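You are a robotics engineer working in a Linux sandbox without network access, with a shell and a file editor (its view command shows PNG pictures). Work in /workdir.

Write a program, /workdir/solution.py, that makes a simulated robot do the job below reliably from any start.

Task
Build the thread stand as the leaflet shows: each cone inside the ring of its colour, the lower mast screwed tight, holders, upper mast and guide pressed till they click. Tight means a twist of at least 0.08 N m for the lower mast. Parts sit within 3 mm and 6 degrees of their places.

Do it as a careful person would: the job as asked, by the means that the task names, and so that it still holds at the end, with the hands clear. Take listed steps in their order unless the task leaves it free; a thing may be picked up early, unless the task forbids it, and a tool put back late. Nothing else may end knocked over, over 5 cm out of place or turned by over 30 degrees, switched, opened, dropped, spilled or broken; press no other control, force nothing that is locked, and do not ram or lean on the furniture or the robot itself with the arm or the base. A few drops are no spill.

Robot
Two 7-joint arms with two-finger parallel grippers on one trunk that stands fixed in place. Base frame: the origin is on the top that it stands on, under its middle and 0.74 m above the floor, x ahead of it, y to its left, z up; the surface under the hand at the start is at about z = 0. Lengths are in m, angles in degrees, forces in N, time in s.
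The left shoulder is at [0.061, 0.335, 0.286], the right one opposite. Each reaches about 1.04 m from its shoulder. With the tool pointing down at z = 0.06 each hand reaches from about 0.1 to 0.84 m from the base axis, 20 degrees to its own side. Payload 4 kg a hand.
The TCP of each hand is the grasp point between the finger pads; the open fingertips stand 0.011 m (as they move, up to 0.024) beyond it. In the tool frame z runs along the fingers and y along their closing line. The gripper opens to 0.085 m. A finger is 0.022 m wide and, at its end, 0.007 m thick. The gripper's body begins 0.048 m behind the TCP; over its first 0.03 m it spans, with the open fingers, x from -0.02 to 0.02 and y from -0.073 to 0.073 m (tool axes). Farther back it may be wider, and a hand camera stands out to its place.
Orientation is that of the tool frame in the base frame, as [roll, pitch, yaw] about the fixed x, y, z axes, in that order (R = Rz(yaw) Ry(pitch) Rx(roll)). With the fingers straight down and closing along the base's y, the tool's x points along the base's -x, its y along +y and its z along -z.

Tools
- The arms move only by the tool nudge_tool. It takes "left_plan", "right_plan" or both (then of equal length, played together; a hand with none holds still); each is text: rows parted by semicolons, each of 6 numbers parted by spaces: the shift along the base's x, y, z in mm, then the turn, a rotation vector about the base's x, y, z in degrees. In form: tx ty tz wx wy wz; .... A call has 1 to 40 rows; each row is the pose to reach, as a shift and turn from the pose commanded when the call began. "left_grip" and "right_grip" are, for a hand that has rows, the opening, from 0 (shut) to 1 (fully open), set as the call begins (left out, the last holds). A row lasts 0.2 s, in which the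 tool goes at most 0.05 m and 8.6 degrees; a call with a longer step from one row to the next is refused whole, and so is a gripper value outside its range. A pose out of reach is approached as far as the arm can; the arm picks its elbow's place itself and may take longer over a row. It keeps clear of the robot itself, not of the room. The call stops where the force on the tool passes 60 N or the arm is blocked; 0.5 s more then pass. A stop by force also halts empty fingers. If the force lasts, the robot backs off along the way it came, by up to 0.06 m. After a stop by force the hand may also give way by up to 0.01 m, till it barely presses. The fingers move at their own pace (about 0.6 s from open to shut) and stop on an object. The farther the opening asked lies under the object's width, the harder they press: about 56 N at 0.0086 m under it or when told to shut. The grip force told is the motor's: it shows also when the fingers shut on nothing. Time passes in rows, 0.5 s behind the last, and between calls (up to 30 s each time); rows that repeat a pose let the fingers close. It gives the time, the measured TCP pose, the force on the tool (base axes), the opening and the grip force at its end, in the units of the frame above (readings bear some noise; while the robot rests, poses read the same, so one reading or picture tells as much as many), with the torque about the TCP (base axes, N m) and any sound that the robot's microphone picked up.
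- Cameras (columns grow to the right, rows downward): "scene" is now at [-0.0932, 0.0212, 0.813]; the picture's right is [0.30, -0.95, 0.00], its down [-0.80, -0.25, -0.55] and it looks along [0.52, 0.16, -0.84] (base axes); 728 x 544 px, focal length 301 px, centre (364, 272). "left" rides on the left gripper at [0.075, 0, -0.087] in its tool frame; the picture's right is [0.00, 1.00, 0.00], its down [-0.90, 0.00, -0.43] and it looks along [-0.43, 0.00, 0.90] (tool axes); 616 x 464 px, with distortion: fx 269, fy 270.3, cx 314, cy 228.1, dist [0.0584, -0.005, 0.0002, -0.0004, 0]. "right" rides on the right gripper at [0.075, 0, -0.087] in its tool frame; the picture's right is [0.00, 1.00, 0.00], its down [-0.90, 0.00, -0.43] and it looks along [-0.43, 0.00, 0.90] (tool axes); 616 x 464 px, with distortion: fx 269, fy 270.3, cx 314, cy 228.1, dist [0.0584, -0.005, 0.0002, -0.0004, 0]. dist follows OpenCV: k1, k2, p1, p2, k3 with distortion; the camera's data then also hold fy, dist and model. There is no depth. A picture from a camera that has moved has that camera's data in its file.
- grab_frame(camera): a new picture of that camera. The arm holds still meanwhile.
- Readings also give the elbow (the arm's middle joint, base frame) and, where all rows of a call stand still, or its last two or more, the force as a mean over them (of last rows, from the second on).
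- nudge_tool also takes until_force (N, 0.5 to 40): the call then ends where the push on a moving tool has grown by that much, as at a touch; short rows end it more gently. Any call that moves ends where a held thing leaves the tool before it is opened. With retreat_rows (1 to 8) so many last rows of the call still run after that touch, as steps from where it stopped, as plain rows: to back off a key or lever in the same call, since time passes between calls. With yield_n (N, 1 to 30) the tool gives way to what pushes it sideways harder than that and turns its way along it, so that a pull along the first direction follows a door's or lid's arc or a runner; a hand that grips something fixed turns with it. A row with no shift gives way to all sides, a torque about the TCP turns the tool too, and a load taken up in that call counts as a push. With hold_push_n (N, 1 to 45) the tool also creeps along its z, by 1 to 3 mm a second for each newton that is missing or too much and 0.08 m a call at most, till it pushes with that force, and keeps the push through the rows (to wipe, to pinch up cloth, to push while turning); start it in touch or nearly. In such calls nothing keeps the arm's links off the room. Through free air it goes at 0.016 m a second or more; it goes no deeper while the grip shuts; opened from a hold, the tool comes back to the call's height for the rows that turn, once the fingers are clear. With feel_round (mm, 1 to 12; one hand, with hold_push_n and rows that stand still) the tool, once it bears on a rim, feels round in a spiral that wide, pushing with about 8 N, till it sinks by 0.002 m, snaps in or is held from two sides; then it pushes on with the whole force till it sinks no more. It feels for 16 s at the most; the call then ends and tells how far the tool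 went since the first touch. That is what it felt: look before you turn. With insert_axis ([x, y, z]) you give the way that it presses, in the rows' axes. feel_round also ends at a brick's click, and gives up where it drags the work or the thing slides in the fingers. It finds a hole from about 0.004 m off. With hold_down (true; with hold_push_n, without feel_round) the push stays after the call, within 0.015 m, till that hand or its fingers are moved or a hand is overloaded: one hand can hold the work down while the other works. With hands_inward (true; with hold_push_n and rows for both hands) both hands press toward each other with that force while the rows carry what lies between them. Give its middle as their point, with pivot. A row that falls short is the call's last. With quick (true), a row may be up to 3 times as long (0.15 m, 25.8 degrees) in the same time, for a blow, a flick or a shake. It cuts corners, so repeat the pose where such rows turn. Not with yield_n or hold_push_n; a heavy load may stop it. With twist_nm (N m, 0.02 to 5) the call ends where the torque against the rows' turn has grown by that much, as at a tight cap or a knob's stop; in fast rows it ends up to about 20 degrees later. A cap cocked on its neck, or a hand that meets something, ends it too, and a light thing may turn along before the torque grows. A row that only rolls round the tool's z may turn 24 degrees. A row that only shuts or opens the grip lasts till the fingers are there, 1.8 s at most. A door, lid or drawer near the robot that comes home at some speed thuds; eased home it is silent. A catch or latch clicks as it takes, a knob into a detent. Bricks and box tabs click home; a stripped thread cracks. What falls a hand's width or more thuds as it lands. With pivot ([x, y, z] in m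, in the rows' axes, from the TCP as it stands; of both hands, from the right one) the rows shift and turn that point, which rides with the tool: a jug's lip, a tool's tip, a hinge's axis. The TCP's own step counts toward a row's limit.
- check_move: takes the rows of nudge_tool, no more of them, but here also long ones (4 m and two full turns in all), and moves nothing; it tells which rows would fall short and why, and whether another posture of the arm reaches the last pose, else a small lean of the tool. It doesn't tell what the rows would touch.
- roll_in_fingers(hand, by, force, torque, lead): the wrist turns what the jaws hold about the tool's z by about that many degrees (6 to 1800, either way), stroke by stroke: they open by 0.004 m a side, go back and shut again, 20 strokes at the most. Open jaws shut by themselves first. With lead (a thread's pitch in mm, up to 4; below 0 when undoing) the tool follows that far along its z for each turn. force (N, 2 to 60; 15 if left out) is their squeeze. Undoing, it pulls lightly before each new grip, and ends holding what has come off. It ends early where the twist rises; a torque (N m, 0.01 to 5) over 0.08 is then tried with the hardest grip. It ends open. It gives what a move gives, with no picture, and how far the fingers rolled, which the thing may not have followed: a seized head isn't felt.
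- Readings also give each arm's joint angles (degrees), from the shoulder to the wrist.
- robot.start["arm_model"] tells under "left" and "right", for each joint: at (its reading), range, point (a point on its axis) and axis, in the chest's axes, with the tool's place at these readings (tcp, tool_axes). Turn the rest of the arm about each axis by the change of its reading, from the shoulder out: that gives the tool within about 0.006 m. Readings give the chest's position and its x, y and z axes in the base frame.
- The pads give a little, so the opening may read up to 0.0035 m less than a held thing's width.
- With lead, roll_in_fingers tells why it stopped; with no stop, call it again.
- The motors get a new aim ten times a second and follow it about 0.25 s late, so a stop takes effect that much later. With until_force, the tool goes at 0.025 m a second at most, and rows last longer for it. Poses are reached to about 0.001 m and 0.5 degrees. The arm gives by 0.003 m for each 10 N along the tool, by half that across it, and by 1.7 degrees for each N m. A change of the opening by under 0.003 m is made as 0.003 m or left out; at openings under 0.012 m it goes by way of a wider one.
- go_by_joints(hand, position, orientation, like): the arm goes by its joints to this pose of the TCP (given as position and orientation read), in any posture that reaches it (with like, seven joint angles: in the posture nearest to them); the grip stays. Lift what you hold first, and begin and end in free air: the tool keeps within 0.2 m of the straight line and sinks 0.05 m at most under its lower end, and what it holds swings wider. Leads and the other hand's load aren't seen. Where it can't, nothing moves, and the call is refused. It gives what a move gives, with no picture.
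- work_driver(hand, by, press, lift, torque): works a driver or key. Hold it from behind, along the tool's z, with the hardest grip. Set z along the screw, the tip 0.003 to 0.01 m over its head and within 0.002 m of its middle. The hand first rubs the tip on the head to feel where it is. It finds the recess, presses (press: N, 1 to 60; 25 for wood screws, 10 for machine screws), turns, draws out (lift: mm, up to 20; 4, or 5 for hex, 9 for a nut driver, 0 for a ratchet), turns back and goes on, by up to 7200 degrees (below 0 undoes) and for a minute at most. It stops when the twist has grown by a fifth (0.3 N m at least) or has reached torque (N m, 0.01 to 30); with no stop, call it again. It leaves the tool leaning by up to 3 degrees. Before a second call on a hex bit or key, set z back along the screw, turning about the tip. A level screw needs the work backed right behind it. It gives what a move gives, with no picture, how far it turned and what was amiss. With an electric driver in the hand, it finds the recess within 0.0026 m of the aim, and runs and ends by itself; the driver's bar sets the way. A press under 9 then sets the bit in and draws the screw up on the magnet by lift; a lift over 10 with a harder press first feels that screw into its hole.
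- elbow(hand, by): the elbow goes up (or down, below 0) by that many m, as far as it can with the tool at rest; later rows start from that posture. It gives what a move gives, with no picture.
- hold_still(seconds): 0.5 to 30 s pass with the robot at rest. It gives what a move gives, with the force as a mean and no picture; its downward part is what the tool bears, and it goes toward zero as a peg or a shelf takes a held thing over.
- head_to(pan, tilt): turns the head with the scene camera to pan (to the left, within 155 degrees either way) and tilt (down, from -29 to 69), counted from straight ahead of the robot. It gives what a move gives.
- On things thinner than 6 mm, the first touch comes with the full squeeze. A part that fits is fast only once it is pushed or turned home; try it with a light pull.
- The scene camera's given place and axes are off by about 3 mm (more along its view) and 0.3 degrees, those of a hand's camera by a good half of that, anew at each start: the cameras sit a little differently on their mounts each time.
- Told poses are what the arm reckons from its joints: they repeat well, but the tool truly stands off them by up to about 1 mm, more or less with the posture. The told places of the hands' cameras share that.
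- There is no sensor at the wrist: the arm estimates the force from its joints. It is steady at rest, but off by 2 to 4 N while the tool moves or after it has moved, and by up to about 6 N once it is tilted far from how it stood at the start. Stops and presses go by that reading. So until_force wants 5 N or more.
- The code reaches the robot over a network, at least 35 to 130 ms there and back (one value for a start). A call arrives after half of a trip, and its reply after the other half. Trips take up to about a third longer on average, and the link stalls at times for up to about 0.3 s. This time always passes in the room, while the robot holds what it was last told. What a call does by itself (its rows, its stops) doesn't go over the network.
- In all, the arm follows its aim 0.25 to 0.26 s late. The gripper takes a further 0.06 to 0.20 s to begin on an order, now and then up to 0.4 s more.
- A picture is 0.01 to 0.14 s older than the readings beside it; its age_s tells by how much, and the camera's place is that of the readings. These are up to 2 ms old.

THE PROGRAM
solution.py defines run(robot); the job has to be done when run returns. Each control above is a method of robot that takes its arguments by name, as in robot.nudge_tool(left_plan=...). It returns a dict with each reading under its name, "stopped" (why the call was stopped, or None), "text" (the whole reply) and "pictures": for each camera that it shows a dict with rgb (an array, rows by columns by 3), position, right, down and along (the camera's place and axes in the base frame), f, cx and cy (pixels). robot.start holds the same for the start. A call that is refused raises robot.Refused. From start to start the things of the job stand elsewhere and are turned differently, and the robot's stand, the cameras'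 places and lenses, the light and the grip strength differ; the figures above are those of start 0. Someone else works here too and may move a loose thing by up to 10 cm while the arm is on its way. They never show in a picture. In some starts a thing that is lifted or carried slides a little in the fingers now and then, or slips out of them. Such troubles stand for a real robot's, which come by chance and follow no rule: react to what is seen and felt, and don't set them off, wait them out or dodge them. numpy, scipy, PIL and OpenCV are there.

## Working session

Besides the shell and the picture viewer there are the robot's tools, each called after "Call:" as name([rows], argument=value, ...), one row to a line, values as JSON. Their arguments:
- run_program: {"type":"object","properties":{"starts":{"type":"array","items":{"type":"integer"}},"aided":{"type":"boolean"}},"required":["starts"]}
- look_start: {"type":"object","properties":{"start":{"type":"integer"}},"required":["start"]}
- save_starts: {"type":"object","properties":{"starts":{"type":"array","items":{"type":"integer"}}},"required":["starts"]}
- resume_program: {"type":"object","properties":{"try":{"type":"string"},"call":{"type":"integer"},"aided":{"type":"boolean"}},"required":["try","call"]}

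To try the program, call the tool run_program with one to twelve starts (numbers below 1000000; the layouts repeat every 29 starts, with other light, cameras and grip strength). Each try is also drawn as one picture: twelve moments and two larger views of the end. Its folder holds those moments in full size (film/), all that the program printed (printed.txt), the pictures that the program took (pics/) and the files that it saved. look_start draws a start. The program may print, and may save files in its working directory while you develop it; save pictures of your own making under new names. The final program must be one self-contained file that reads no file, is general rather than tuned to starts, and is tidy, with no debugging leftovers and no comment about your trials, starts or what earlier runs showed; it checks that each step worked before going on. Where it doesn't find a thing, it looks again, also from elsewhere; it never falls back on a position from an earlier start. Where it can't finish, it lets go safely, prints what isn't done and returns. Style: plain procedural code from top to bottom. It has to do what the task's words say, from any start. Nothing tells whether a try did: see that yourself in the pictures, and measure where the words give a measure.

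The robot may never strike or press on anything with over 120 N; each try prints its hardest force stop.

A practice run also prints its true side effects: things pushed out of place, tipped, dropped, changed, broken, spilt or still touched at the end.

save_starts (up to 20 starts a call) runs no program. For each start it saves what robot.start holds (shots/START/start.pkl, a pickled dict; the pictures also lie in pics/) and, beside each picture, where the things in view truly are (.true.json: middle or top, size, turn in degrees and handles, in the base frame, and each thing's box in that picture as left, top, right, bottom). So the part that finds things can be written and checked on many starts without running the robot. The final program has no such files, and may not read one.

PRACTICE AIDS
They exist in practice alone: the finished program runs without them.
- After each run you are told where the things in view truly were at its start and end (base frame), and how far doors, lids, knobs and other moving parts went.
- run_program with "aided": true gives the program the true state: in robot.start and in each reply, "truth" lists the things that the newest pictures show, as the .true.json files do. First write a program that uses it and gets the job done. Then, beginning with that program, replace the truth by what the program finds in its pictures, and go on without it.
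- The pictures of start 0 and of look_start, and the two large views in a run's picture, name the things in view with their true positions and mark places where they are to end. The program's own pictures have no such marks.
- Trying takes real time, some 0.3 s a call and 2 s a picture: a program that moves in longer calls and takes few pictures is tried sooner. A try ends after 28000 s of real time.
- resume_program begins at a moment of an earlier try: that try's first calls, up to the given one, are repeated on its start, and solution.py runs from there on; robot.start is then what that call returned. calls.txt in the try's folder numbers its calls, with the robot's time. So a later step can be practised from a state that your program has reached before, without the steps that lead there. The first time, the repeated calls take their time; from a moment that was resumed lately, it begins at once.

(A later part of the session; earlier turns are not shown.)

```bash
cd /workdir && ls && wc -l src/*.py && cat build.sh && diff -rq src tmp/src_bak6
```

```text
__pycache__
build.sh
cam.py
dev.py
lib0.py
log.txt
main0.py
meas.py
meas2.py
mont.py
pics
q.py
q2.py
runs
shots
solution.py
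src
start0
sub.py
survey.py
t_case.py
t_diag.py
t_fall.py
t_find.py
t_hold.py
t_plan.py
t_plot.py
t_rand.py
t_route.py
t_table.py
tmp
    74 src/a_head.py
   177 src/b_arm.py
   326 src/c_room.py
   151 src/d1_camera.py
   198 src/d2_fit.py
   308 src/d3_find.py
   108 src/d4_fallen.py
    49 src/dev_drop.py
    69 src/dev_log.py
    98 src/dev_mech.py
    15 src/dev_survey.py
    22 src/dev_truth.py
   288 src/e_grasp.py
   179 src/f_survey.py
   391 src/g_job.py
  2453 total
#!/bin/bash
cd /workdir/src && cat a_head.py b_arm.py c_room.py d1_camera.py d2_fit.py d3_find.py d4_fallen.py e_grasp.py f_survey.py g_job.py > ../solution.py
for f in "$@"; do cat $f.py >> ../solution.py; done
cd .. && python3 -m py_compile solution.py && wc -l solution.py
```

```bash
cd /workdir && cat src/a_head.py src/b_arm.py src/c_room.py
```

```text
"""Builds the three-cone thread stand: lower mast, cups, holders, cones, upper mast, guide."""
import itertools

import cv2
import numpy as np
from scipy import ndimage
from scipy.optimize import least_squares
from scipy.spatial.transform import Rotation

HANDS = ("left", "right")
CAMERAS = (*HANDS, "scene")
UP = np.array([0.0, 0.0, 1.0])
FULL_OPENING = 0.085

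# The kit, in metres. A profile lists (radius, height) along a part's axis from its foot.
BASE_RADIUS, BASE_TOP = 0.106, 0.016
RING_CIRCLE, RING_OUTER, RING_INNER = 0.060, 0.0388, 0.0314
SPINDLE_TOP, STUD_TOP = 0.068, 0.028
ARM_HEIGHT = 0.005
COLOURS = ("red", "blue", "yellow")
PROFILE = {
    "cup": [(0.0287, 0.0), (0.0287, 0.012)],
    "holder": [(0.0205, 0.0), (0.0195, 0.003), (0.0157, 0.0345), (0.0115, 0.040)],
    "cone": [(0.0249, 0.0), (0.0259, 0.009), (0.0186, 0.0808), (0.0132, 0.0868), (0.0116, 0.0994)],
    "lower": [(0.012, 0.0), (0.012, 0.0156), (0.0075, 0.0156), (0.0075, 0.0845), (0.004, 0.0845), (0.004, 0.0972), (0.0025, 0.0987)],
    "upper": [(0.0074, 0.0), (0.0074, 0.0742), (0.004, 0.0742), (0.004, 0.0842), (0.0027, 0.0858)],
    "guide": [(0.0125, 0.0), (0.0125, 0.0224)],
}
BORE = {"cup": [(0.0264, 0.012), (0.0264, 0.0034), (0.0033, 0.0034), (0.0033, 0.0)],
        "holder": [(0.0032, 0.040), (0.0032, 0.0)], "cone": [(0.0094, 0.0994), (0.0215, 0.0)]}
BLOCK_SIZE = np.array([0.100, 0.040, 0.012])
# A leaflet on its easel as prisms (half length, corners across and up): plate, board, the part with the struts.
EASEL = ((0.21, ((-0.0965, -0.01), (0.0965, -0.01), (0.0965, 0.003), (-0.0965, 0.003))),
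         (0.21, ((-0.0965, 0.0), (-0.090, 0.0), (0.058, 0.262), (0.053, 0.265))),
         (0.135, ((-0.090, 0.0), (0.092, 0.0), (0.025, 0.21))))
# The height of a fitted part's foot, and how far above that the part first meets what it goes onto.
SEAT = {"lower": (0.016, 0.012), "cup": (0.016, 0.051), "holder": (0.0195, 0.048), "cone": (0.020, 0.047),
        "upper": (0.101, 0.014), "guide": (0.176, 0.011)}
# A part that tilts by less than this many degrees stands true.
TRUE_TO = 4.5

# What the program knows while it runs: readings, aims, things seen, the map of the room.
S = {}


class Trouble(Exception):
    """A step did not work."""


def unit(v):
    v = np.asarray(v, float)
    return v / (np.linalg.norm(v, axis=-1, keepdims=True) + 1e-12)


def wrap(angle, period=360.0):
    return (angle + period / 2) % period - period / 2


def heading(angle):
    a = np.radians(angle)
    return np.stack([np.cos(a), np.sin(a), 0 * a], -1)


def bearing(v):
    return np.degrees(np.arctan2(v[..., 1], v[..., 0]))


def turn_matrix(vector):
    return Rotation.from_rotvec(vector, degrees=True).as_matrix()


def turn_vector(matrix):
    return Rotation.from_matrix(matrix).as_rotvec(degrees=True)


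# ---------------------------------------------------------------- the arms
# A pose is (x, y, z, yaw, lean, tilt): the TCP, the bearing of the camera's side of the hand, the lean
# about the closing line (positive: the wrist goes to the camera's side) and the closing line's own tilt.

def frame(q):
    angles = np.radians(np.asarray(q, float)[..., 3:])
    (cy, cl, ct), (sy, sl, st) = np.moveaxis(np.cos(angles), -1, 0), np.moveaxis(np.sin(angles), -1, 0)
    ahead, up = np.stack([cy, sy, 0 * cy], -1), np.stack([sy * st, -cy * st, ct], -1)
    cl, sl = cl[..., None], sl[..., None]
    return np.stack([cl * ahead - sl * up, np.stack([sy * ct, -cy * ct, -st], -1), -sl * ahead - cl * up], -1)


def measured(hand):
    reading = S["reading"]
    axes = Rotation.from_euler("xyz", reading[hand + "_orientation"], degrees=True).as_matrix()
    return np.array(reading[hand + "_position"], float), axes


def pose_of(hand):
    p, axes = measured(hand)
    return np.array([*p, bearing(axes[:, 1]) + 90, *np.degrees([np.arctan2(-axes[2, 0], -axes[2, 2]), -np.arcsin(axes[2, 1])])])


def opening(hand):
    return float(S["reading"][hand + "_gripper_width"])


def command(control, hand=None, **arguments):
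    """Calls a control of the robot and keeps its readings; the hand's aim starts anew from them."""
    reply = getattr(S["robot"], control)(**arguments, **({"hand": hand} if hand else {}))
    S["reading"] = {**S["reading"], **reply}
    S["sounds"] += str(reply.get("heard") or "")
    if hand:
        S["aim"][hand] = measured(hand)
    return reply


def rows_to(hand, path):
    """The poses of a path as rows of shift and turn from the hand's aim."""
    p, axes = S["aim"][hand]
    turns = turn_vector(frame(path) @ axes.T)
    for k in range(1, len(turns)):
        other = turns[k] - 360 * unit(turns[k])
        if np.linalg.norm(other - turns[k - 1]) < np.linalg.norm(turns[k] - turns[k - 1]):
            turns[k] = other
    return ";".join(" ".join("%.2f" % v for v in row) for row in np.hstack([1000 * (path[:, :3] - p), turns]))


def subdivide(points, step, turn):
    out = [np.asarray(points[0], float)[None]]
    for a, b in zip(points[:-1], points[1:]):
        d = np.asarray(b, float) - a
        n = int(max(1, np.ceil(np.linalg.norm(d[:3]) / step), np.ceil(np.linalg.norm(d[3:]) / turn)))
        out.append(a + np.linspace(0, 1, n + 1)[1:, None] * d)
    return np.vstack(out)


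def nudge(hand, path, width=None, **options):
    """One call of nudge_tool along these poses."""
    arguments = {hand + "_plan": rows_to(hand, np.asarray(path, float))}
    if width is not None:
        arguments[hand + "_grip"] = float(np.clip(width / FULL_OPENING, 0, 1))
    reply = command("nudge_tool", **arguments, **options)
    p, axes = measured(hand)
    want_p, want_axes = np.asarray(path[-1][:3], float), frame(path[-1])
    off = turn_vector(axes @ want_axes.T)
    if S["held"]:
        S["held last at"] = p
    if reply["stopped"] or "hold_push_n" in options:
        S["aim"][hand] = p, axes
    elif abs(S["reading"][hand + "_force"][2]) > 6:
        S["aim"][hand] = want_p, want_axes
    elif np.linalg.norm(p - want_p) > 0.003 or np.linalg.norm(off) > 2:
        S["aim"][hand] = p, axes
    else:
        S["aim"][hand] = want_p + 0.35 * (p - want_p), turn_matrix(0.35 * off) @ want_axes
    return reply


def follow(hand, points, width=None, step=0.04, **options):
    """Moves through the given poses; returns the last reply, which tells of a stop."""
    here = pose_of(hand)
    here[3] = points[0][3] + wrap(here[3] - points[0][3])
    path = subdivide([here] + list(points), step, 7.4)[1:]
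    for piece in np.array_split(path, int(np.ceil(len(path) / 38))):
        reply = nudge(hand, piece, width, **options)
        if reply["stopped"]:
            break
    return reply


def stay(hand, **options):
    """A call of nudge_tool whose rows stand still."""
    return command("nudge_tool", **{hand + "_plan": ";".join(["0 0 0 0 0 0"] * 4)}, **options)


def set_opening(hand, width):
    stay(hand, **{hand + "_grip": float(np.clip(width / FULL_OPENING, 0, 1))})


def raised(q, by):
    return np.asarray(q, float) + [0, 0, by, 0, 0, 0]


def in_reach(hand, points):
    """Asks the robot whether it can go through these poses from where it is."""
    here = pose_of(hand)
    here[3] = points[0][3] + wrap(here[3] - points[0][3])
    path = subdivide([here] + list(points), 0.25, 30)[1:]
    try:
        return "short" not in S["robot"].check_move(**{hand + "_plan": rows_to(hand, path[:40])})["text"]
    except S["robot"].Refused:
        return False


def read_arm_model(start):
    S["arm"] = {}
    chest, axes = np.array(start["chest position"]), np.array(start["chest axes"]).T
    for hand in HANDS:
        model = start["arm_model"][hand]
        points = np.array(model["point"]) @ axes.T + chest
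        tcp = axes @ model["tcp"] + chest
        S["arm"][hand] = {"shoulder": np.array([points[0, 0], points[0, 1], points[1, 2]]),
                          "swing sign": np.sign(model["axis"][0][2]),
                          "roll sign": -np.sign(np.dot(model["axis"][6], model["tool_axes"][2])),
                          "links": [np.linalg.norm(a - b) for a, b in
                                    ((points[3], points[1]), (points[5], points[3]), (tcp, points[5]))]}


def posture(hand, q):
    """Elbow, wrist, roll angle and the least angle left to a joint's end, with the elbow at its highest.
    A move that is under way may go a little nearer to those ends than a plan may."""
    arm, axes = S["arm"][hand], frame(q)
    upper, fore, tool = arm["links"]
    wrist = q[..., :3] - tool * axes[..., 2]
    span = wrist - arm["shoulder"]
    length = np.linalg.norm(span, axis=-1)
    fold = (length ** 2 - upper ** 2 - fore ** 2) / (2 * upper * fore)
    bend = np.degrees(np.arccos(np.clip(fold, -1, 1))) - 200 * np.maximum(fold - 1, 0)
    rise = np.arccos(np.clip((upper ** 2 + length ** 2 - fore ** 2) / (2 * upper * length), -1, 1))[..., None]
    across = unit(np.cross(UP, span))
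    elbow = arm["shoulder"] + upper * (np.cos(rise) * unit(span) + np.sin(rise) * np.cross(unit(span), across))
    forearm = unit(wrist - elbow)
    hinge = unit(np.cross(forearm, axes[..., 2]))
    pitch = np.degrees(np.arccos(np.clip((forearm * axes[..., 2]).sum(-1), -1, 1)))
    twist = np.degrees(np.arccos(np.clip((hinge * across).sum(-1), -1, 1)))
    roll = np.degrees(np.arctan2((hinge * axes[..., 0]).sum(-1), -(hinge * axes[..., 1]).sum(-1)))
    spare = np.minimum.reduce([4 * (143.5 - bend), bend - 14, 114 - pitch, 2 * (pitch - 9), 125 - twist,
                               165 - abs(bearing(span)), 200 * (np.hypot(span[..., 0], span[..., 1]) - 0.14)])
    return elbow, wrist, roll, spare + (6 if S["held"] else 0)


def fingertip(width):
    """How far the fingertips stand beyond the TCP at this opening."""
    return 0.024 - 0.051 * (1 - np.sqrt(1 - ((width / 2 - 0.0045) / 0.057) ** 2))


def hand_balls(width):
    """The hand as balls (x, y, z, radius, wanted gap) in the tool frame; the first 16 are the pads."""
    tip, half = fingertip(width), width / 2
    balls = [(x, side * (half + 0.005 + 0.0007 * k), tip - 0.0055 - 0.010 * k, 0.0057, 0.001)
             for side in (-1, 1) for x in (-0.0055, 0.0055) for k in range(4)]
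    knee = np.array([0.052 + 0.14 * width, -0.062 - 0.22 * width])
    for side in (-1, 1):
        for x in (-0.007, 0.007):
            balls.append((x, side * (half + 0.009), tip - 0.048, 0.012, 0.004))
            for t in (0.0, 0.5, 1.0):
                y, z = (1 - t) * np.array([half + 0.019, tip - 0.051]) + t * knee
                balls.append((x, side * y, z, 0.013, 0.004))
        balls += [(0, side * 0.02, -0.068, 0.022, 0.004), (0, side * 0.028, -0.09, 0.024, 0.006),
                  (0.052, side * 0.028, -0.155, 0.027, 0.008)]
    balls += [(0, 0, -0.068, 0.022, 0.004), (0, 0, -0.125, 0.044, 0.006), (-0.044, 0, -0.096, 0.019, 0.005),
              (-0.044, 0, -0.110, 0.019, 0.005), (0.081, 0, -0.097, 0.021, 0.005), (0.052, 0, -0.113, 0.012, 0.005)]
    balls += [(0, 0, -h, 0.04, 0.008) for h in (0.165, 0.2, 0.235)] + [(0, 0, -h, 0.05, 0.01) for h in (0.27, 0.31)]
    return np.array(balls)


# ---------------------------------------------------------------- what the hand must keep clear of

TALLEST, HIGH = 0.27, 0.36
CELL = 0.01
GRID_LOW = np.array([-0.5, -1.2, 0.005])
GRID_SHAPE = (170, 240, 32)


def radius_at(kind, height):
    radii, heights = np.array(PROFILE[kind]).T
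    return np.interp(height, heights, radii)


def length_of(kind):
    return PROFILE[kind][-1][1] if kind in PROFILE else 0.0


def middle_of(thing):
    return thing["foot"] + thing["axis"] * length_of(thing["kind"]) / 2


def axes_of(thing):
    """The thing's own axes as columns: it is turned to its yaw, then tipped straight over onto its axis."""
    x, z = heading(thing["yaw"]), thing["axis"]
    x = unit(x - (x @ z) * (z + UP) / (1.000001 + z[2]))
    return np.column_stack([x, np.cross(z, x), z])


def yaw_of(axis, mark):
    """The yaw of a thing with this axis whose own x points along the mark."""
    return float(bearing(mark - mark[2] * (axis + UP) / (1.000001 + axis[2])))


def tilt_of(thing):
    return float(np.degrees(np.arccos(np.clip(thing["axis"][2], -1, 1))))


def spindle(base, k):
    """The foot of a spindle, counted round the base from the red ring."""
    return base["foot"] + RING_CIRCLE * heading(base["yaw"] + 120 * k) + BASE_TOP * UP


def floor_under(point, margin=0.0):
    """The height of what is under a point: the base or the table."""
    return BASE_TOP * (np.linalg.norm((point - S["base"]["foot"])[:2]) < BASE_RADIUS + margin)


def sort_of(kind, k):
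    return {"kind": kind, **({"colour": COLOURS[k]} if kind == "cone" else {})}


def seat_of(base, kind, k):
    """A part as it sits on the base when fitted; its entry is how far above that it first meets the stand."""
    height, entry = SEAT[kind]
    foot = spindle(base, k) if kind in ("cup", "holder", "cone") else base["foot"] + BASE_TOP * UP
    return {**sort_of(kind, k), "foot": foot + (height - BASE_TOP) * UP, "axis": UP, "yaw": base["yaw"], "entry": entry, "place": k}


def seat_for(kind, k):
    """A part's seat, with the things of the stand that it goes onto."""
    seat = seat_of(S["base"], kind, k)
    under = [part for part in S["things"] if "entry" in part and np.linalg.norm((part["foot"] - seat["foot"])[:2]) < 0.01]
    return {**seat, "on": [S["base"]] + under}


def itself(thing):
    """A thing and what it is threaded on: what a hand that takes it need not keep clear of."""
    return [thing, *thing.get("on", [])]


def built_parts(base):
    return [seat_of(base, kind, k) for kind, k in S["built"]]


def rods_of(thing):
    """A thing as flat-ended rods (from, to, radius)."""
    foot, axis, kind = thing["foot"], thing["axis"], thing["kind"]
    if kind == "base":
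        return [(foot, foot + BASE_TOP * UP, BASE_RADIUS), (foot, foot + STUD_TOP * UP, 0.004)] + [
            (spindle(thing, k), spindle(thing, k) + (SPINDLE_TOP - BASE_TOP) * UP, 0.003) for k in range(3)]
    if kind == "block":
        along = heading(thing["yaw"])
        pegs = [foot + side * 0.028 * along for side in (-1, 1)]
        return [(foot + t * along, foot + t * along + 0.012 * UP, 0.022) for t in np.linspace(-0.034, 0.034, 5)] + [
            (peg, peg + 0.022 * UP, 0.004) for peg in pegs]
    rods = [(foot + z0 * axis, foot + z1 * axis, max(r0, r1))
            for (r0, z0), (r1, z1) in zip(PROFILE[kind][:-1], PROFILE[kind][1:]) if z1 > z0]
    if kind == "guide":
        hub = foot + ARM_HEIGHT * axis
        rods += [(hub, hub + 0.067 * axes_of(thing) @ heading(120 * k), 0.004) for k in range(3)]
    return rods


def rod_gap(points, rods, within=0.08):
    """Distance of each point to the nearest rod."""
    gap = np.full(points.shape[:-1], 1.0)
    low, high = points.reshape(-1, 3).min(0), points.reshape(-1, 3).max(0)
    for a, b, radius in rods:
        if np.any(np.minimum(a, b) - radius - within > high) or np.any(np.maximum(a, b) + radius + within < low):
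            continue
        d = points - (a + b) / 2
        along = d @ unit(b - a)
        side = np.sqrt(np.maximum(np.einsum("...i,...i", d, d) - along ** 2, 0)) - radius
        end = abs(along) - np.linalg.norm(b - a) / 2
        gap = np.minimum(gap, np.hypot(np.maximum(side, 0), np.maximum(end, 0)) + np.minimum(np.maximum(side, end), 0))
    return gap


def leaflet_gap(points):
    gap = np.full(points.shape[:-1], 1.0)
    for leaflet in S["leaflets"]:
        offsets = points - leaflet["foot"]
        along, across = abs(offsets @ heading(leaflet["yaw"])), offsets @ heading(leaflet["yaw"] + 90)
        if np.min(np.maximum(along - 0.21, abs(across) - 0.0965)) > 0.15:
            continue
        for half, corners in EASEL:
            sides = [(a, unit([b[1] - a[1], a[0] - b[0]])) for a, b in zip(corners, corners[1:] + corners[:1])]
            out = np.maximum.reduce([(across - a[0]) * n[0] + (points[..., 2] - a[1]) * n[1] for a, n in sides]
                                    + [points[..., 2] - corners[-1][1]])
            gap = np.minimum(gap, np.hypot(np.maximum(out, 0), np.maximum(along - half, 0)) + np.minimum(np.maximum(out, along - half), 0))
    return gap


def map_gap(points):
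    """Distance of each point to the leaflets and, less a margin, to all that is not known to be free."""
    index = (points.reshape(-1, 3) - GRID_LOW) / CELL
    over = np.maximum(index[:, 2] - GRID_SHAPE[2] + 1, 0) * CELL
    gap = ndimage.map_coordinates(S["room"], index.T, order=1, mode="nearest") + 0.7 * over - 0.003
    return np.minimum(gap.reshape(points.shape[:-1]), leaflet_gap(points))


def beyond_table(points):
    """How far each point lies outside what is sure to be table: the span of all that was seen standing on it."""
    ways = heading(np.arange(0, 360, 5)).T
    feet = np.array(S["stood"] + [arm["shoulder"] for arm in S["arm"].values()])
    return (points @ ways - (feet @ ways).max(0)).max(-1)


def ground_gap(points):
    """Distance of each point to where the table is not known to be bare."""
    gap = ndimage.map_coordinates(S["ground"], ((points - GRID_LOW) / CELL)[:, :2].T, order=1, mode="nearest")
    return np.minimum(gap, leaflet_gap(points * [1, 1, 0]))


def high_pose(hand, swing, reach=0.3):
    place = S["arm"][hand]["shoulder"] + reach * heading(swing)
    return np.array([place[0], place[1], HIGH, swing, 0, 0])


def parking_pose(hand):
    return high_pose(hand, 110 if hand == "left" else -110, 0.27)


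def fixed_rods():
    """The head's post and the arms' columns."""
    return [(np.zeros(3), 0.1 * UP, 0.052), (np.array([-0.06, 0, 0.1]), np.array([0.075, 0, 0.1]), 0.026),
            (np.array([0.0, 0, 0.1]), np.array([-0.08, 0, 0.9]), 0.025)] + [
        (S["arm"][hand]["shoulder"] * [1, 1, 0], S["arm"][hand]["shoulder"] + 0.05 * UP, 0.05) for hand in HANDS]


def arm_rods(hand, as_is=True):
    """An arm as it stands, or as it will stand when parked."""
    shoulder, (tcp, axes) = S["arm"][hand]["shoulder"], measured(hand)
    elbow = np.array(S["reading"][hand + "_elbow"])
    if not as_is:
        q = parking_pose(hand)
        tcp, axes, elbow = q[:3], frame(q), posture(hand, q)[0]
    wrist = tcp - 0.31 * axes[:, 2]
    return [(shoulder, elbow + 0.12 * (elbow - shoulder), 0.055), (elbow, wrist + 0.12 * (wrist - elbow), 0.055),
            (wrist, tcp + 0.02 * axes[:, 2], 0.09)]


def slack(hand, q, width, skip=(), load=None, as_is=False):
    """For each pose, the room to spare between the arm and all else (below 0: too near or out of reach)."""
    q = np.asarray(q, float)
    balls = hand_balls(width)
    if load is not None:
        balls = np.vstack([balls, load])
    elbow, wrist, roll, spare = posture(hand, q)
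    points = q[..., None, :3] + np.einsum("...ij,bj->...bi", frame(q), balls[:, :3])
    radius, wanted = balls[:, 3], balls[:, 4]
    rods = [rod for thing in S["things"] if not any(thing is other for other in skip) for rod in rods_of(thing)]
    shoulder = S["arm"][hand]["shoulder"]
    body = fixed_rods() + arm_rods(HANDS[hand == "left"], as_is)
    gap = np.minimum(np.minimum(rod_gap(points, rods), map_gap(points)) - wanted, rod_gap(points, body) - 0.01) - radius
    gap = np.minimum(gap, np.where(wanted > 0.003, points[..., 2] - radius - wanted, 1)).min(-1)
    t = np.linspace(0, 1, 6)[:, None]
    links = np.concatenate([wrist[..., None, :] * (1 - t) + elbow[..., None, :] * t,
                            elbow[..., None, :] * (1 - t[1:4]) + shoulder * t[1:4]], -2)
    body = [rod for rod in body if np.linalg.norm(rod[1] - shoulder) > 0.06]
    gap = np.minimum(gap, np.minimum(rod_gap(links, body) - 0.06, map_gap(links) - 0.067).min(-1))
    return np.minimum(gap, 0.002 * spare)


def roll_spare(hand, q):
    return 166 - abs(posture(hand, np.asarray(q, float))[2])


def rolled(hand):
    """The present angle of the arm's last joint, counted like a posture's roll."""
    return S["arm"][hand]["roll sign"] * S["reading"][hand + "_joint angles"][6]


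def path_slack(hand, points, width, skip=(), load=None):
    """The least room to spare on a path, excused near its ends as far as the ends themselves lack it."""
    path = subdivide(points, 0.02, 10)
    roll = np.unwrap(posture(hand, path)[2], period=360)
    roll += rolled(hand) - roll[0]
    if np.any(abs(roll) > max(168, abs(roll[0]) + 3)) or abs(roll[-1]) > 168:
        return -1.0
    room = slack(hand, path, width, skip, load, as_is=True)
    travelled = np.r_[0, np.cumsum(np.linalg.norm(np.diff(path * [1, 1, 1, 0.002, 0.002, 0.002], axis=0), axis=1))]
    wanted = np.minimum.reduce([0.012 + 0 * room, room[0] - 0.003 + 0.15 * travelled,
                                room[-1] - 0.003 + 0.15 * (travelled[-1] - travelled)])
    return float((room - wanted).min())


def routes(hand, start, goal):
    """Ways from one pose to another, the plain ones first."""
    shoulder = S["arm"][hand]["shoulder"]
    rng = np.random.default_rng(0)
    ends = [np.r_[goal[:3], start[3] + wrap(goal[3] - start[3]) + lap, goal[4:]] for lap in (0, 360, -360)]
    ends = [end for end in ends if abs(end[3] - start[3]) < 520]
    a, b = start[:3] - shoulder, goal[:3] - shoulder
    for end in ends:
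        yield [start, end]
    lowest = max(start[2], goal[2])
    for height in [lowest] + [h for h in (0.09, 0.13, 0.17, 0.21, 0.25, 0.30, 0.35, 0.41) if h > lowest + 0.015]:
        for end in ends:
            first, last = np.r_[start[:2], height, start[3:]], np.r_[end[:2], height, end[3:]]
            yield [start, first, last, end]
            t = np.linspace(0, 1, 6)[1:-1]
            for bulge in (0.0, 0.1, -0.1):
                reach = np.hypot(*a[:2]) * (1 - t) + np.hypot(*b[:2]) * t + bulge * np.sin(np.pi * t)
                arc = first + t[:, None] * (last - first)
                arc[:, :2] = (shoulder + reach[:, None] * heading(bearing(a) * (1 - t) + bearing(b) * t))[:, :2]
                yield [start, first, *arc, last, end]
    for _ in range(400):
        end = ends[rng.integers(len(ends))]
        side = rng.uniform(min(bearing(a), bearing(b)) - 30, max(bearing(a), bearing(b)) + 30)
        middle = (shoulder + rng.uniform(0.25, 0.6) * heading(side))[:2]
        height = rng.uniform(0.18, 0.42)
        yield [start, raised(start, rng.uniform(0, max(height - start[2], 0))),
               np.r_[middle, height, start[3], start[4:] * rng.integers(2)], np.r_[middle, height, end[3], end[4:] * rng.integers(2)],
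               raised(end, rng.uniform(0, max(height - end[2], 0))), end]


def find_route(hand, goal, width, skip=(), load=None, then=()):
    """A clear way to the goal that the robot can go, and on through the poses of `then`; or None."""
    start, refusals = pose_of(hand), 0
    for points in routes(hand, start, np.asarray(goal, float)):
        if path_slack(hand, points, width, skip, load) < 0:
            continue
        points = [b for a, b in zip(points[:-1], points[1:]) if np.any(abs(b - a) > 1e-6)] or points[-1:]
        onward = [np.r_[q[:3], points[-1][3] + wrap(q[3] - points[-1][3]), q[4:]] for q in then]
        if in_reach(hand, points + onward):
            return points
        refusals += 1
        if refusals >= 3:
            break
    return None


def lift_elbow(hand):
    top = posture(hand, pose_of(hand))[0][2]
    if S["reading"][hand + "_elbow"][2] < top - 0.04:
        command("elbow", hand, by=float(top - S["reading"][hand + "_elbow"][2]))


def travel(hand, goal, width=None, skip=(), load=None, then=()):
    """Goes to the goal through free air; False if there is no way."""
    points = find_route(hand, goal, max(opening(hand), width or 0), skip, load, then)
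    if points is None:
        return False
    reply = follow(hand, points, width)
    if reply["stopped"]:
        raise Trouble("the %s hand was stopped on its way: %s" % (hand, reply["stopped"]))
    if np.linalg.norm(measured(hand)[0] - goal[:3]) > 0.01:
        raise Trouble("the %s hand fell short" % hand)
    return True


def swing_to(hand, goal):
    """Rises over everything, then goes by the joints into the plain posture with the elbow up."""
    arm, here = S["arm"][hand], pose_of(hand)
    if here[2] < HIGH - 0.015:
        out = here[:3] - arm["shoulder"]
        roll = posture(hand, here)[2] + np.clip(rolled(hand), -120, 120) - rolled(hand)
        lifted = [high_pose(hand, bearing(out) + aside, np.clip(np.hypot(*out[:2]), 0.27, far)) + [0, 0, 0, roll, 0, 0]
                  for aside in (0, 20, -20, 45, -45) for far in (0.55, 0.42)]
        if not any(slack(hand, q, opening(hand), as_is=True) > 0 and travel(hand, q) for q in lifted):
            raise Trouble("the %s hand finds no way up" % hand)
    swing = bearing(goal[:3] - arm["shoulder"])
    for _ in range(3):
        try:
            reply = command("go_by_joints", hand, position=goal[:3].tolist(), like=[float(arm["swing sign"] * swing), -5, 0, 105, 0, 80, 0],
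                            orientation=Rotation.from_matrix(frame(goal)).as_euler("xyz", degrees=True).tolist())
        except S["robot"].Refused:
            travel(hand, high_pose(hand, (bearing(pose_of(hand)[:3] - arm["shoulder"]) + swing) / 2))
            continue
        if reply["stopped"]:
            raise Trouble("the %s arm was stopped on its way: %s" % (hand, reply["stopped"]))
        return
    if not travel(hand, goal):
        raise Trouble("the %s arm finds no way round" % hand)


def park(hand):
    """Puts an arm out of the way, high up beside the robot."""
    if not S["parked"][hand]:
        swing_to(hand, parking_pose(hand))
        S["parked"][hand] = True


def use(hand, toward):
    """Clears the other arm away and readies this one for work at a point."""
    park(HANDS[hand == "left"])
    joints = S["reading"][hand + "_joint angles"]
    if S["parked"][hand] or abs(joints[0]) > 160 or abs(joints[2]) > 100 or abs(joints[4]) > 135 or joints[5] < 0:
        S["parked"][hand] = False
        swing = bearing(toward - S["arm"][hand]["shoulder"])
        limits = (-55, 120) if hand == "left" else (-120, 55)
        swing_to(hand, high_pose(hand, np.clip(swing, *limits)))
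    lift_elbow(hand)
```

```bash
cd /workdir && cat src/e_grasp.py
```

```text
# ---------------------------------------------------------------- choosing grips

# Height on the part where the pads' middle line meets its axis, that point's distance from
# the fingertips, and the part's width there.
GRIP = {"cup": (0.0075, 0.0055, 0.057), "holder": (0.026, 0.010, 0.036), "cone": (0.078, 0.008, 0.039),
        "lower": (0.072, 0.012, 0.015), "upper": (0.062, 0.012, 0.015), "guide": (0.019, 0.007, 0.025)}
LYING_GRIP = {"lower": (0.050, 0.010, 0.015), "upper": (0.040, 0.009, 0.015), "cone": (0.050, 0.012, 0.044),
              "holder": (0.020, 0.010, 0.037)}
LYING_SLOPE = {"lower": 0.047, "upper": 0.0, "cone": 0.09, "holder": 0.14, "cup": -0.36}
FIT_LEANS = (0, -5, 5, -9, 9)
MOVE_LEANS = (0, -10, 10, -20, 20, -30, 30, -40, 40)
RAISE_LEANS = (-45, 45, -35, 35, -55, 55, -27, 27)
# For a lying part in a tight spot: the pads' shift along it, and the tilt of the closing line.
VARIANTS = [(shift, tilt) for tilt in (0, 8, -8, 15, -15) for shift in (0.0, -0.016, 0.014, 0.026)]
# How much wider than a part the jaws open, and the room to spare that is plenty.
PLAY, ENOUGH = 0.013, 0.006


def upright(thing):
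    return thing["axis"][2] > 0.9


def grip_of(thing):
    return GRIP[thing["kind"]] if upright(thing) else {**GRIP, **LYING_GRIP}[thing["kind"]]


def pad_reach(thing, lean):
    """How far beyond the TCP the part's axis is to pass the pads."""
    _, depth, width = grip_of(thing)
    return fingertip(width) - depth - 0.006 * abs(np.sin(np.radians(lean)))


def grip_poses(thing, yaws, lean, shift=0.0, tilt=0.0):
    """Poses that take the thing between the pads, with the fingertips off the floor and off a guide's arms."""
    height, _, width = grip_of(thing)
    point, q = thing["foot"] + (height + shift) * thing["axis"], np.zeros((len(yaws), 6))
    q[:, 3], q[:, 4], q[:, 5] = yaws, lean, tilt
    q[:, :3] = point - pad_reach(thing, lean) * frame(q)[..., 2]
    floors = [(UP, floor_under(point) + 0.0018)] + [(thing["axis"], thing["foot"] @ thing["axis"] + 0.010)] * (thing["kind"] == "guide")
    for up, level in floors:
        least = level + abs(up @ frame(q)) @ [0.011, (width + PLAY) / 2 + 0.005, fingertip(width)]
        q[:, :3] += np.maximum(least - q[:, :3] @ up, 0)[:, None] * up
    return q


def grip_yaws(thing):
    """The hand's yaws for a grip, in groups that each hold the thing alike."""
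    if TRUE_TO < tilt_of(thing) < 180 - 2 * TRUE_TO:
        return [bearing(thing["axis"]) + np.array([turn]) for turn in (0, 180)]
    if thing["kind"] == "guide":
        return [thing["yaw"] + turn + np.arange(0, 360, 120) for turn in (0, 60, 30, 90)]
    if thing["kind"] == "holder":
        return [thing["yaw"] + np.arange(0, 360, 60)]
    return [np.arange(0, 360, 10)]


def in_hand(thing, p, axes):
    """The thing's place in the frame of a tool at p."""
    return {"kind": thing["kind"], "foot": axes.T @ (thing["foot"] - p) * [1, 0, 1], "axis": unit(axes.T @ thing["axis"] * [1, 0, 1]),
            "mark": axes.T @ axes_of(thing)[:, 0], "width": grip_of(thing)[2]}


def load_balls(held):
    """A held thing as balls in the tool frame."""
    kind, balls = held["kind"], []
    side = np.cross(held["axis"], held["mark"])
    if kind == "cup":
        balls = [(*(held["foot"] + 0.006 * held["axis"] + 0.022 * (np.cos(a) * held["mark"] + np.sin(a) * side)), 0.007)
                 for a in np.radians(np.arange(0, 360, 30))]
    else:
        for height in np.arange(0.004, length_of(kind), 0.012):
            radius = radius_at(kind, height)
            balls.append((*(held["foot"] + max(height, 0.7 * radius) * held["axis"]), radius))
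    if kind == "guide":
        balls += [(*(held["foot"] + ARM_HEIGHT * held["axis"] + r * (np.cos(a) * held["mark"] + np.sin(a) * side)), 0.007)
                  for a in np.radians([0, 120, 240]) for r in (0.03, 0.045, 0.06)]
    return np.array([(*ball, 0.002) for ball in balls])


def set_poses(held, goal, yaws=None):
    """Poses that bring the held thing to the goal; the hand's yaw is free where the thing's is."""
    slope = np.degrees(np.arctan2(-held["axis"][0], -held["axis"][2]))
    if upright(goal):
        lean = slope
        if goal["kind"] == "guide" and "entry" in goal:
            yaws = goal["yaw"] - bearing(frame([0, 0, 0, 0, lean, 0]) @ held["mark"]) + np.arange(0, 360, 120)
        elif yaws is None:
            yaws = np.arange(0, 360, 10)
    else:
        tilt = np.degrees(np.arccos(goal["axis"][2]))
        lean = min(slope + tilt, slope - tilt, key=lambda a: abs(wrap(a)))
        yaws = [bearing(goal["axis"]) - bearing(frame([0, 0, 0, 0, lean, 0]) @ held["axis"])]
    q = np.zeros((len(yaws), 6))
    q[:, 3], q[:, 4] = yaws, wrap(lean)
    q[:, :3] = goal["foot"] - frame(q) @ held["foot"]
    return q


def way_out(q, thing):
    """Poses from a grip on a thing out into free air; one that rests on or against others is lifted well up."""
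    return way_up(q, 0.06 if thing.get("askew") or floor_under(middle_of(thing)) else 0.02, 0.045)


def way_up(q, lift, back):
    """Poses that lead up, then back along the fingers."""
    way = np.stack([raised(q, h) for h in (0, lift / 2, lift, lift, lift)])
    way[3, ..., :3] -= back / 2 * frame(q)[..., 2]
    way[4, ..., :3] -= back * frame(q)[..., 2]
    return way


def way_off(q, goal):
    """Poses from the goal up to where the thing is clear of its seat, or the hand of the thing."""
    return way_up(q, goal["entry"] + 0.02, 0.0) if "entry" in goal else way_up(q, 0.03, 0.04)


def rated(hand, way, width, skip, load):
    """The poses that begin these ways, the best first, and what each is worth."""
    room = np.minimum(0.002 * roll_spare(hand, way).min(0), 0.002 * posture(hand, way)[3].min(0))
    least = -0.001 if S["held"] else 0.0
    for part, opened, carried in ((way, width + PLAY, None), (way[2:], width, load), (way[:1], width, None)):
        good = room > least
        if good.any():
            room[good] = np.minimum(room[good], slack(hand, part[:, good], opened, skip, carried).min(0))
    for shunned_hand, q in S["shunned"]:
        near = (np.linalg.norm(way[0, :, :3] - q[:3], axis=1) < 0.012) & (abs(wrap(way[0, :, 3] - q[3])) < 8)
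        room[near & (shunned_hand == hand) & (abs(way[0, :, 4:] - q[4:]).max(1) < 4)] = -1
    worth = np.minimum(room, ENOUGH) + 0.05 * np.minimum(room, 0.03) - 4e-6 * abs(posture(hand, way[0])[2])
    order = [k for k in np.argsort(-worth) if room[k] > least]
    return way[0][order], worth[order]


def pads_sit_well(thing, q):
    """Whether the shut pads meet a lying thing where it has the grip's width, and nowhere wider."""
    width = grip_of(thing)[2]
    pads = hand_balls(width)[:16]
    gaps = rod_gap(q[:3] + pads[:, :3] @ frame(q).T, rods_of(thing)) - pads[:, 3]
    return -0.0025 < gaps.min() < 0.0015


def grips(thing, leans, skip, variants=VARIANTS[:1]):
    """The ways of holding a thing that leave room: (hand, held, poses, worth)."""
    found = []
    for hand, lean, yaws in itertools.product(HANDS, leans, grip_yaws(thing)):
        options = []
        for shift, tilt in VARIANTS[:1] if upright(thing) or thing["kind"] not in LYING_GRIP else variants:
            q = grip_poses(thing, yaws, lean, shift, tilt)
            if (shift or tilt) and not pads_sit_well(thing, q[0]):
                continue
            held = in_hand(thing, q[0, :3], frame(q[0]))
            if thing["kind"] == "guide" and held["axis"][2] > -0.75:
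                continue
            poses, worth = rated(hand, way_out(q, thing), held["width"], skip, load_balls(held))
            if len(poses):
                options.append((hand, held, poses, worth[0] - 6e-5 * abs(tilt) - 0.01 * abs(shift)))
                if worth[0] > ENOUGH - 0.001:
                    break
        found += sorted(options, key=lambda option: -option[3])[:1]
    return sorted(found, key=lambda option: -option[3])


def placings(hand, held, goal, skip):
    q = set_poses(held, goal)
    if abs(q[0, 4]) > (71 if S["held"] else 66):
        return [], []
    return rated(hand, way_off(q, goal), held["width"], [*skip, *goal.get("on", [])], load_balls(held))


def best_move(options, goal, skip):
    """The best of these grips for taking the thing to the goal: (worth, hand, poses, goal), or None."""
    best = None
    for hand, held, poses, worth in options:
        lean_cost = (4e-4 if "entry" in goal else 1e-5) * abs(poses[0, 4])
        if best and worth - lean_cost < best[0] + 0.0003:
            continue
        worths = placings(hand, held, goal, skip)[1]
        if len(worths) and (not best or min(worth, worths[0]) - lean_cost > best[0]):
            best = (min(worth, worths[0]) - lean_cost, hand, poses, goal)
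    return best


def free_spots(thing, margin):
    """Places on the bare table with room round them, the roomiest and handiest first."""
    x, y = np.meshgrid(np.arange(0.12, 0.66, 0.01), np.arange(-0.62, 0.62, 0.01))
    points = np.column_stack([x.ravel(), y.ravel(), 0.006 + 0 * x.ravel()])
    rods = [rod for other in S["things"] if other is not thing for rod in rods_of(other)]
    rods += fixed_rods()
    room = np.minimum(rod_gap(points, rods, 0.15), ground_gap(points))
    tall = np.minimum(rod_gap(points + 0.1 * UP, rods, 0.15), map_gap(points + 0.12 * UP))
    reach = np.min([abs(np.hypot(*(points - S["arm"][hand]["shoulder"])[:, :2].T) - 0.42) for hand in HANDS], 0)
    worth = np.minimum(room, 0.06) + 0.5 * np.minimum(tall, 0.14) - 0.15 * reach
    outside = beyond_table(points)
    worth -= 0.05 * np.linalg.norm(points - S["base"]["foot"], axis=1) + 0.3 * np.maximum(outside + 0.02, 0)
    worth[(room < margin) | (outside > 0.04)] = -1
    spots = []
    while worth.max() > -1 and len(spots) < 16:
        spots.append(points[worth.argmax()] * [1, 1, 0])
        worth[np.linalg.norm(points - spots[-1], axis=1) < 0.06] = -1
    return spots


def stood_up(thing, foot):
    return {**thing, "foot": foot, "axis": UP, "askew": False}


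def laid_down(thing, middle, direction):
    """The thing as it would lie on the table; a cup, as it must be let go to fall onto its foot."""
    kind = thing["kind"]
    axis = unit(heading(direction) - LYING_SLOPE[kind] * UP)
    foot = (middle - 0.5 * length_of(kind) * axis) * [1, 1, 0] + radius_at(kind, 0.004) * UP
    return {**thing, "foot": foot, "axis": axis, "yaw": direction + 90.0, "askew": False}


def room_for(thing):
    return 0.075 if thing["kind"] == "guide" else radius_at(thing["kind"], 0.004) + 0.015


def direct_move(thing, seat, skip=None):
    """The best move of a standing thing straight to its seat, or None."""
    skip, leans = skip or itself(thing), FIT_LEANS[:1] if thing["kind"] == "lower" else FIT_LEANS
    return best_move(grips(thing, leans, skip), seat, skip) if tilt_of(thing) < TRUE_TO else None


def lying_places(thing):
    """Ways in which the thing could lie on the table with room round it."""
    rods = [rod for other in S["things"] if other is not thing for rod in rods_of(other)]
    for spot, direction in itertools.product(free_spots(thing, 0.03), range(0, 360, 30)):
        lying = laid_down(thing, spot, direction)
        line = lying["foot"] + np.linspace(0, length_of(thing["kind"]), 6)[:, None] * lying["axis"]
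        if min(rod_gap(line, rods).min(), ground_gap(line).min()) > radius_at(thing["kind"], 0.004) + 0.012:
            yield lying


def next_move(thing, seat):
    """The next move on a thing's way to its seat: straight there, or first to a better place on the table."""
    skip, choices = itself(thing), []

    def offer(move, *later):
        if move:
            choices.append((min(move[0], *later), *move[1:]))
        return bool(move) and choices[-1][0] > 0.004

    leans = MOVE_LEANS + RAISE_LEANS if thing.get("askew") else MOVE_LEANS if upright(thing) else RAISE_LEANS
    first_grips = grips(thing, leans, skip, VARIANTS)
    direct, stands = direct_move(thing, seat), []
    done = offer(direct, 1)
    for spot in [] if done else free_spots(thing, room_for(thing)):
        stand = stood_up(thing, spot)
        onward = direct_move(stand, seat, skip)
        if onward and (not direct or onward[0] > direct[0] + 0.0015):
            stands.append((stand, onward[0]))
            done = offer(best_move(first_grips, stand, skip), onward[0])
            if done:
                break
    if done or upright(thing) or thing["kind"] not in LYING_SLOPE:
        first_grips = []
    elif not thing.get("askew"):
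        first_grips = grips(thing, MOVE_LEANS, skip, VARIANTS)
    for lying in lying_places(thing) if first_grips else []:
        second_grips = grips(lying, RAISE_LEANS[:4], skip)
        move = second_grips and best_move(first_grips, lying, skip)
        for stand, worth in stands[:4] if move else []:
            onward = best_move(second_grips, stand, skip)
            if onward and (offer(move, onward[0], worth) or choices[-1][0] > first_grips[0][3] - 0.001):
                return max(choices, key=lambda choice: choice[0])
    return max(choices, key=lambda choice: choice[0], default=None)


def clearing_move(thing):
    """A move that takes a loose part out of the way of a good grip on this thing: (part, move), or None."""
    loose = [other for other in S["things"] if other is not thing and other["kind"] in GRIP and "entry" not in other and upright(other)]
    plans = []
    for hand, held, poses, worth in grips(thing, MOVE_LEANS, [thing] + loose, VARIANTS):
        hindering = [part for part in loose if slack(hand, way_out(poses[0], thing), held["width"] + PLAY,
                                                     [thing] + [other for other in loose if other is not part]).min() < min(worth, 0.005) - 0.001]
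        if hindering:
            plans.append((min(worth, ENOUGH) - 0.001 * len(hindering) - 0.0005 * (hindering[0]["kind"] == "upper"), hindering[0]))
    for worth, part in sorted(plans, key=lambda plan: -plan[0])[:6]:
        options = grips(part, MOVE_LEANS, [part])
        spots = [spot for spot in free_spots(part, room_for(part)) if np.linalg.norm(spot - middle_of(thing)) > 0.16]
        for spot in spots if options else []:
            stand = stood_up(part, spot)
            move = best_move(options, stand, [part])
            if move and move[0] > 0.002 and grips(stand, FIT_LEANS[:1], [part]):
                return part, (min(worth, move[0]), *move[1:])
    return None
```

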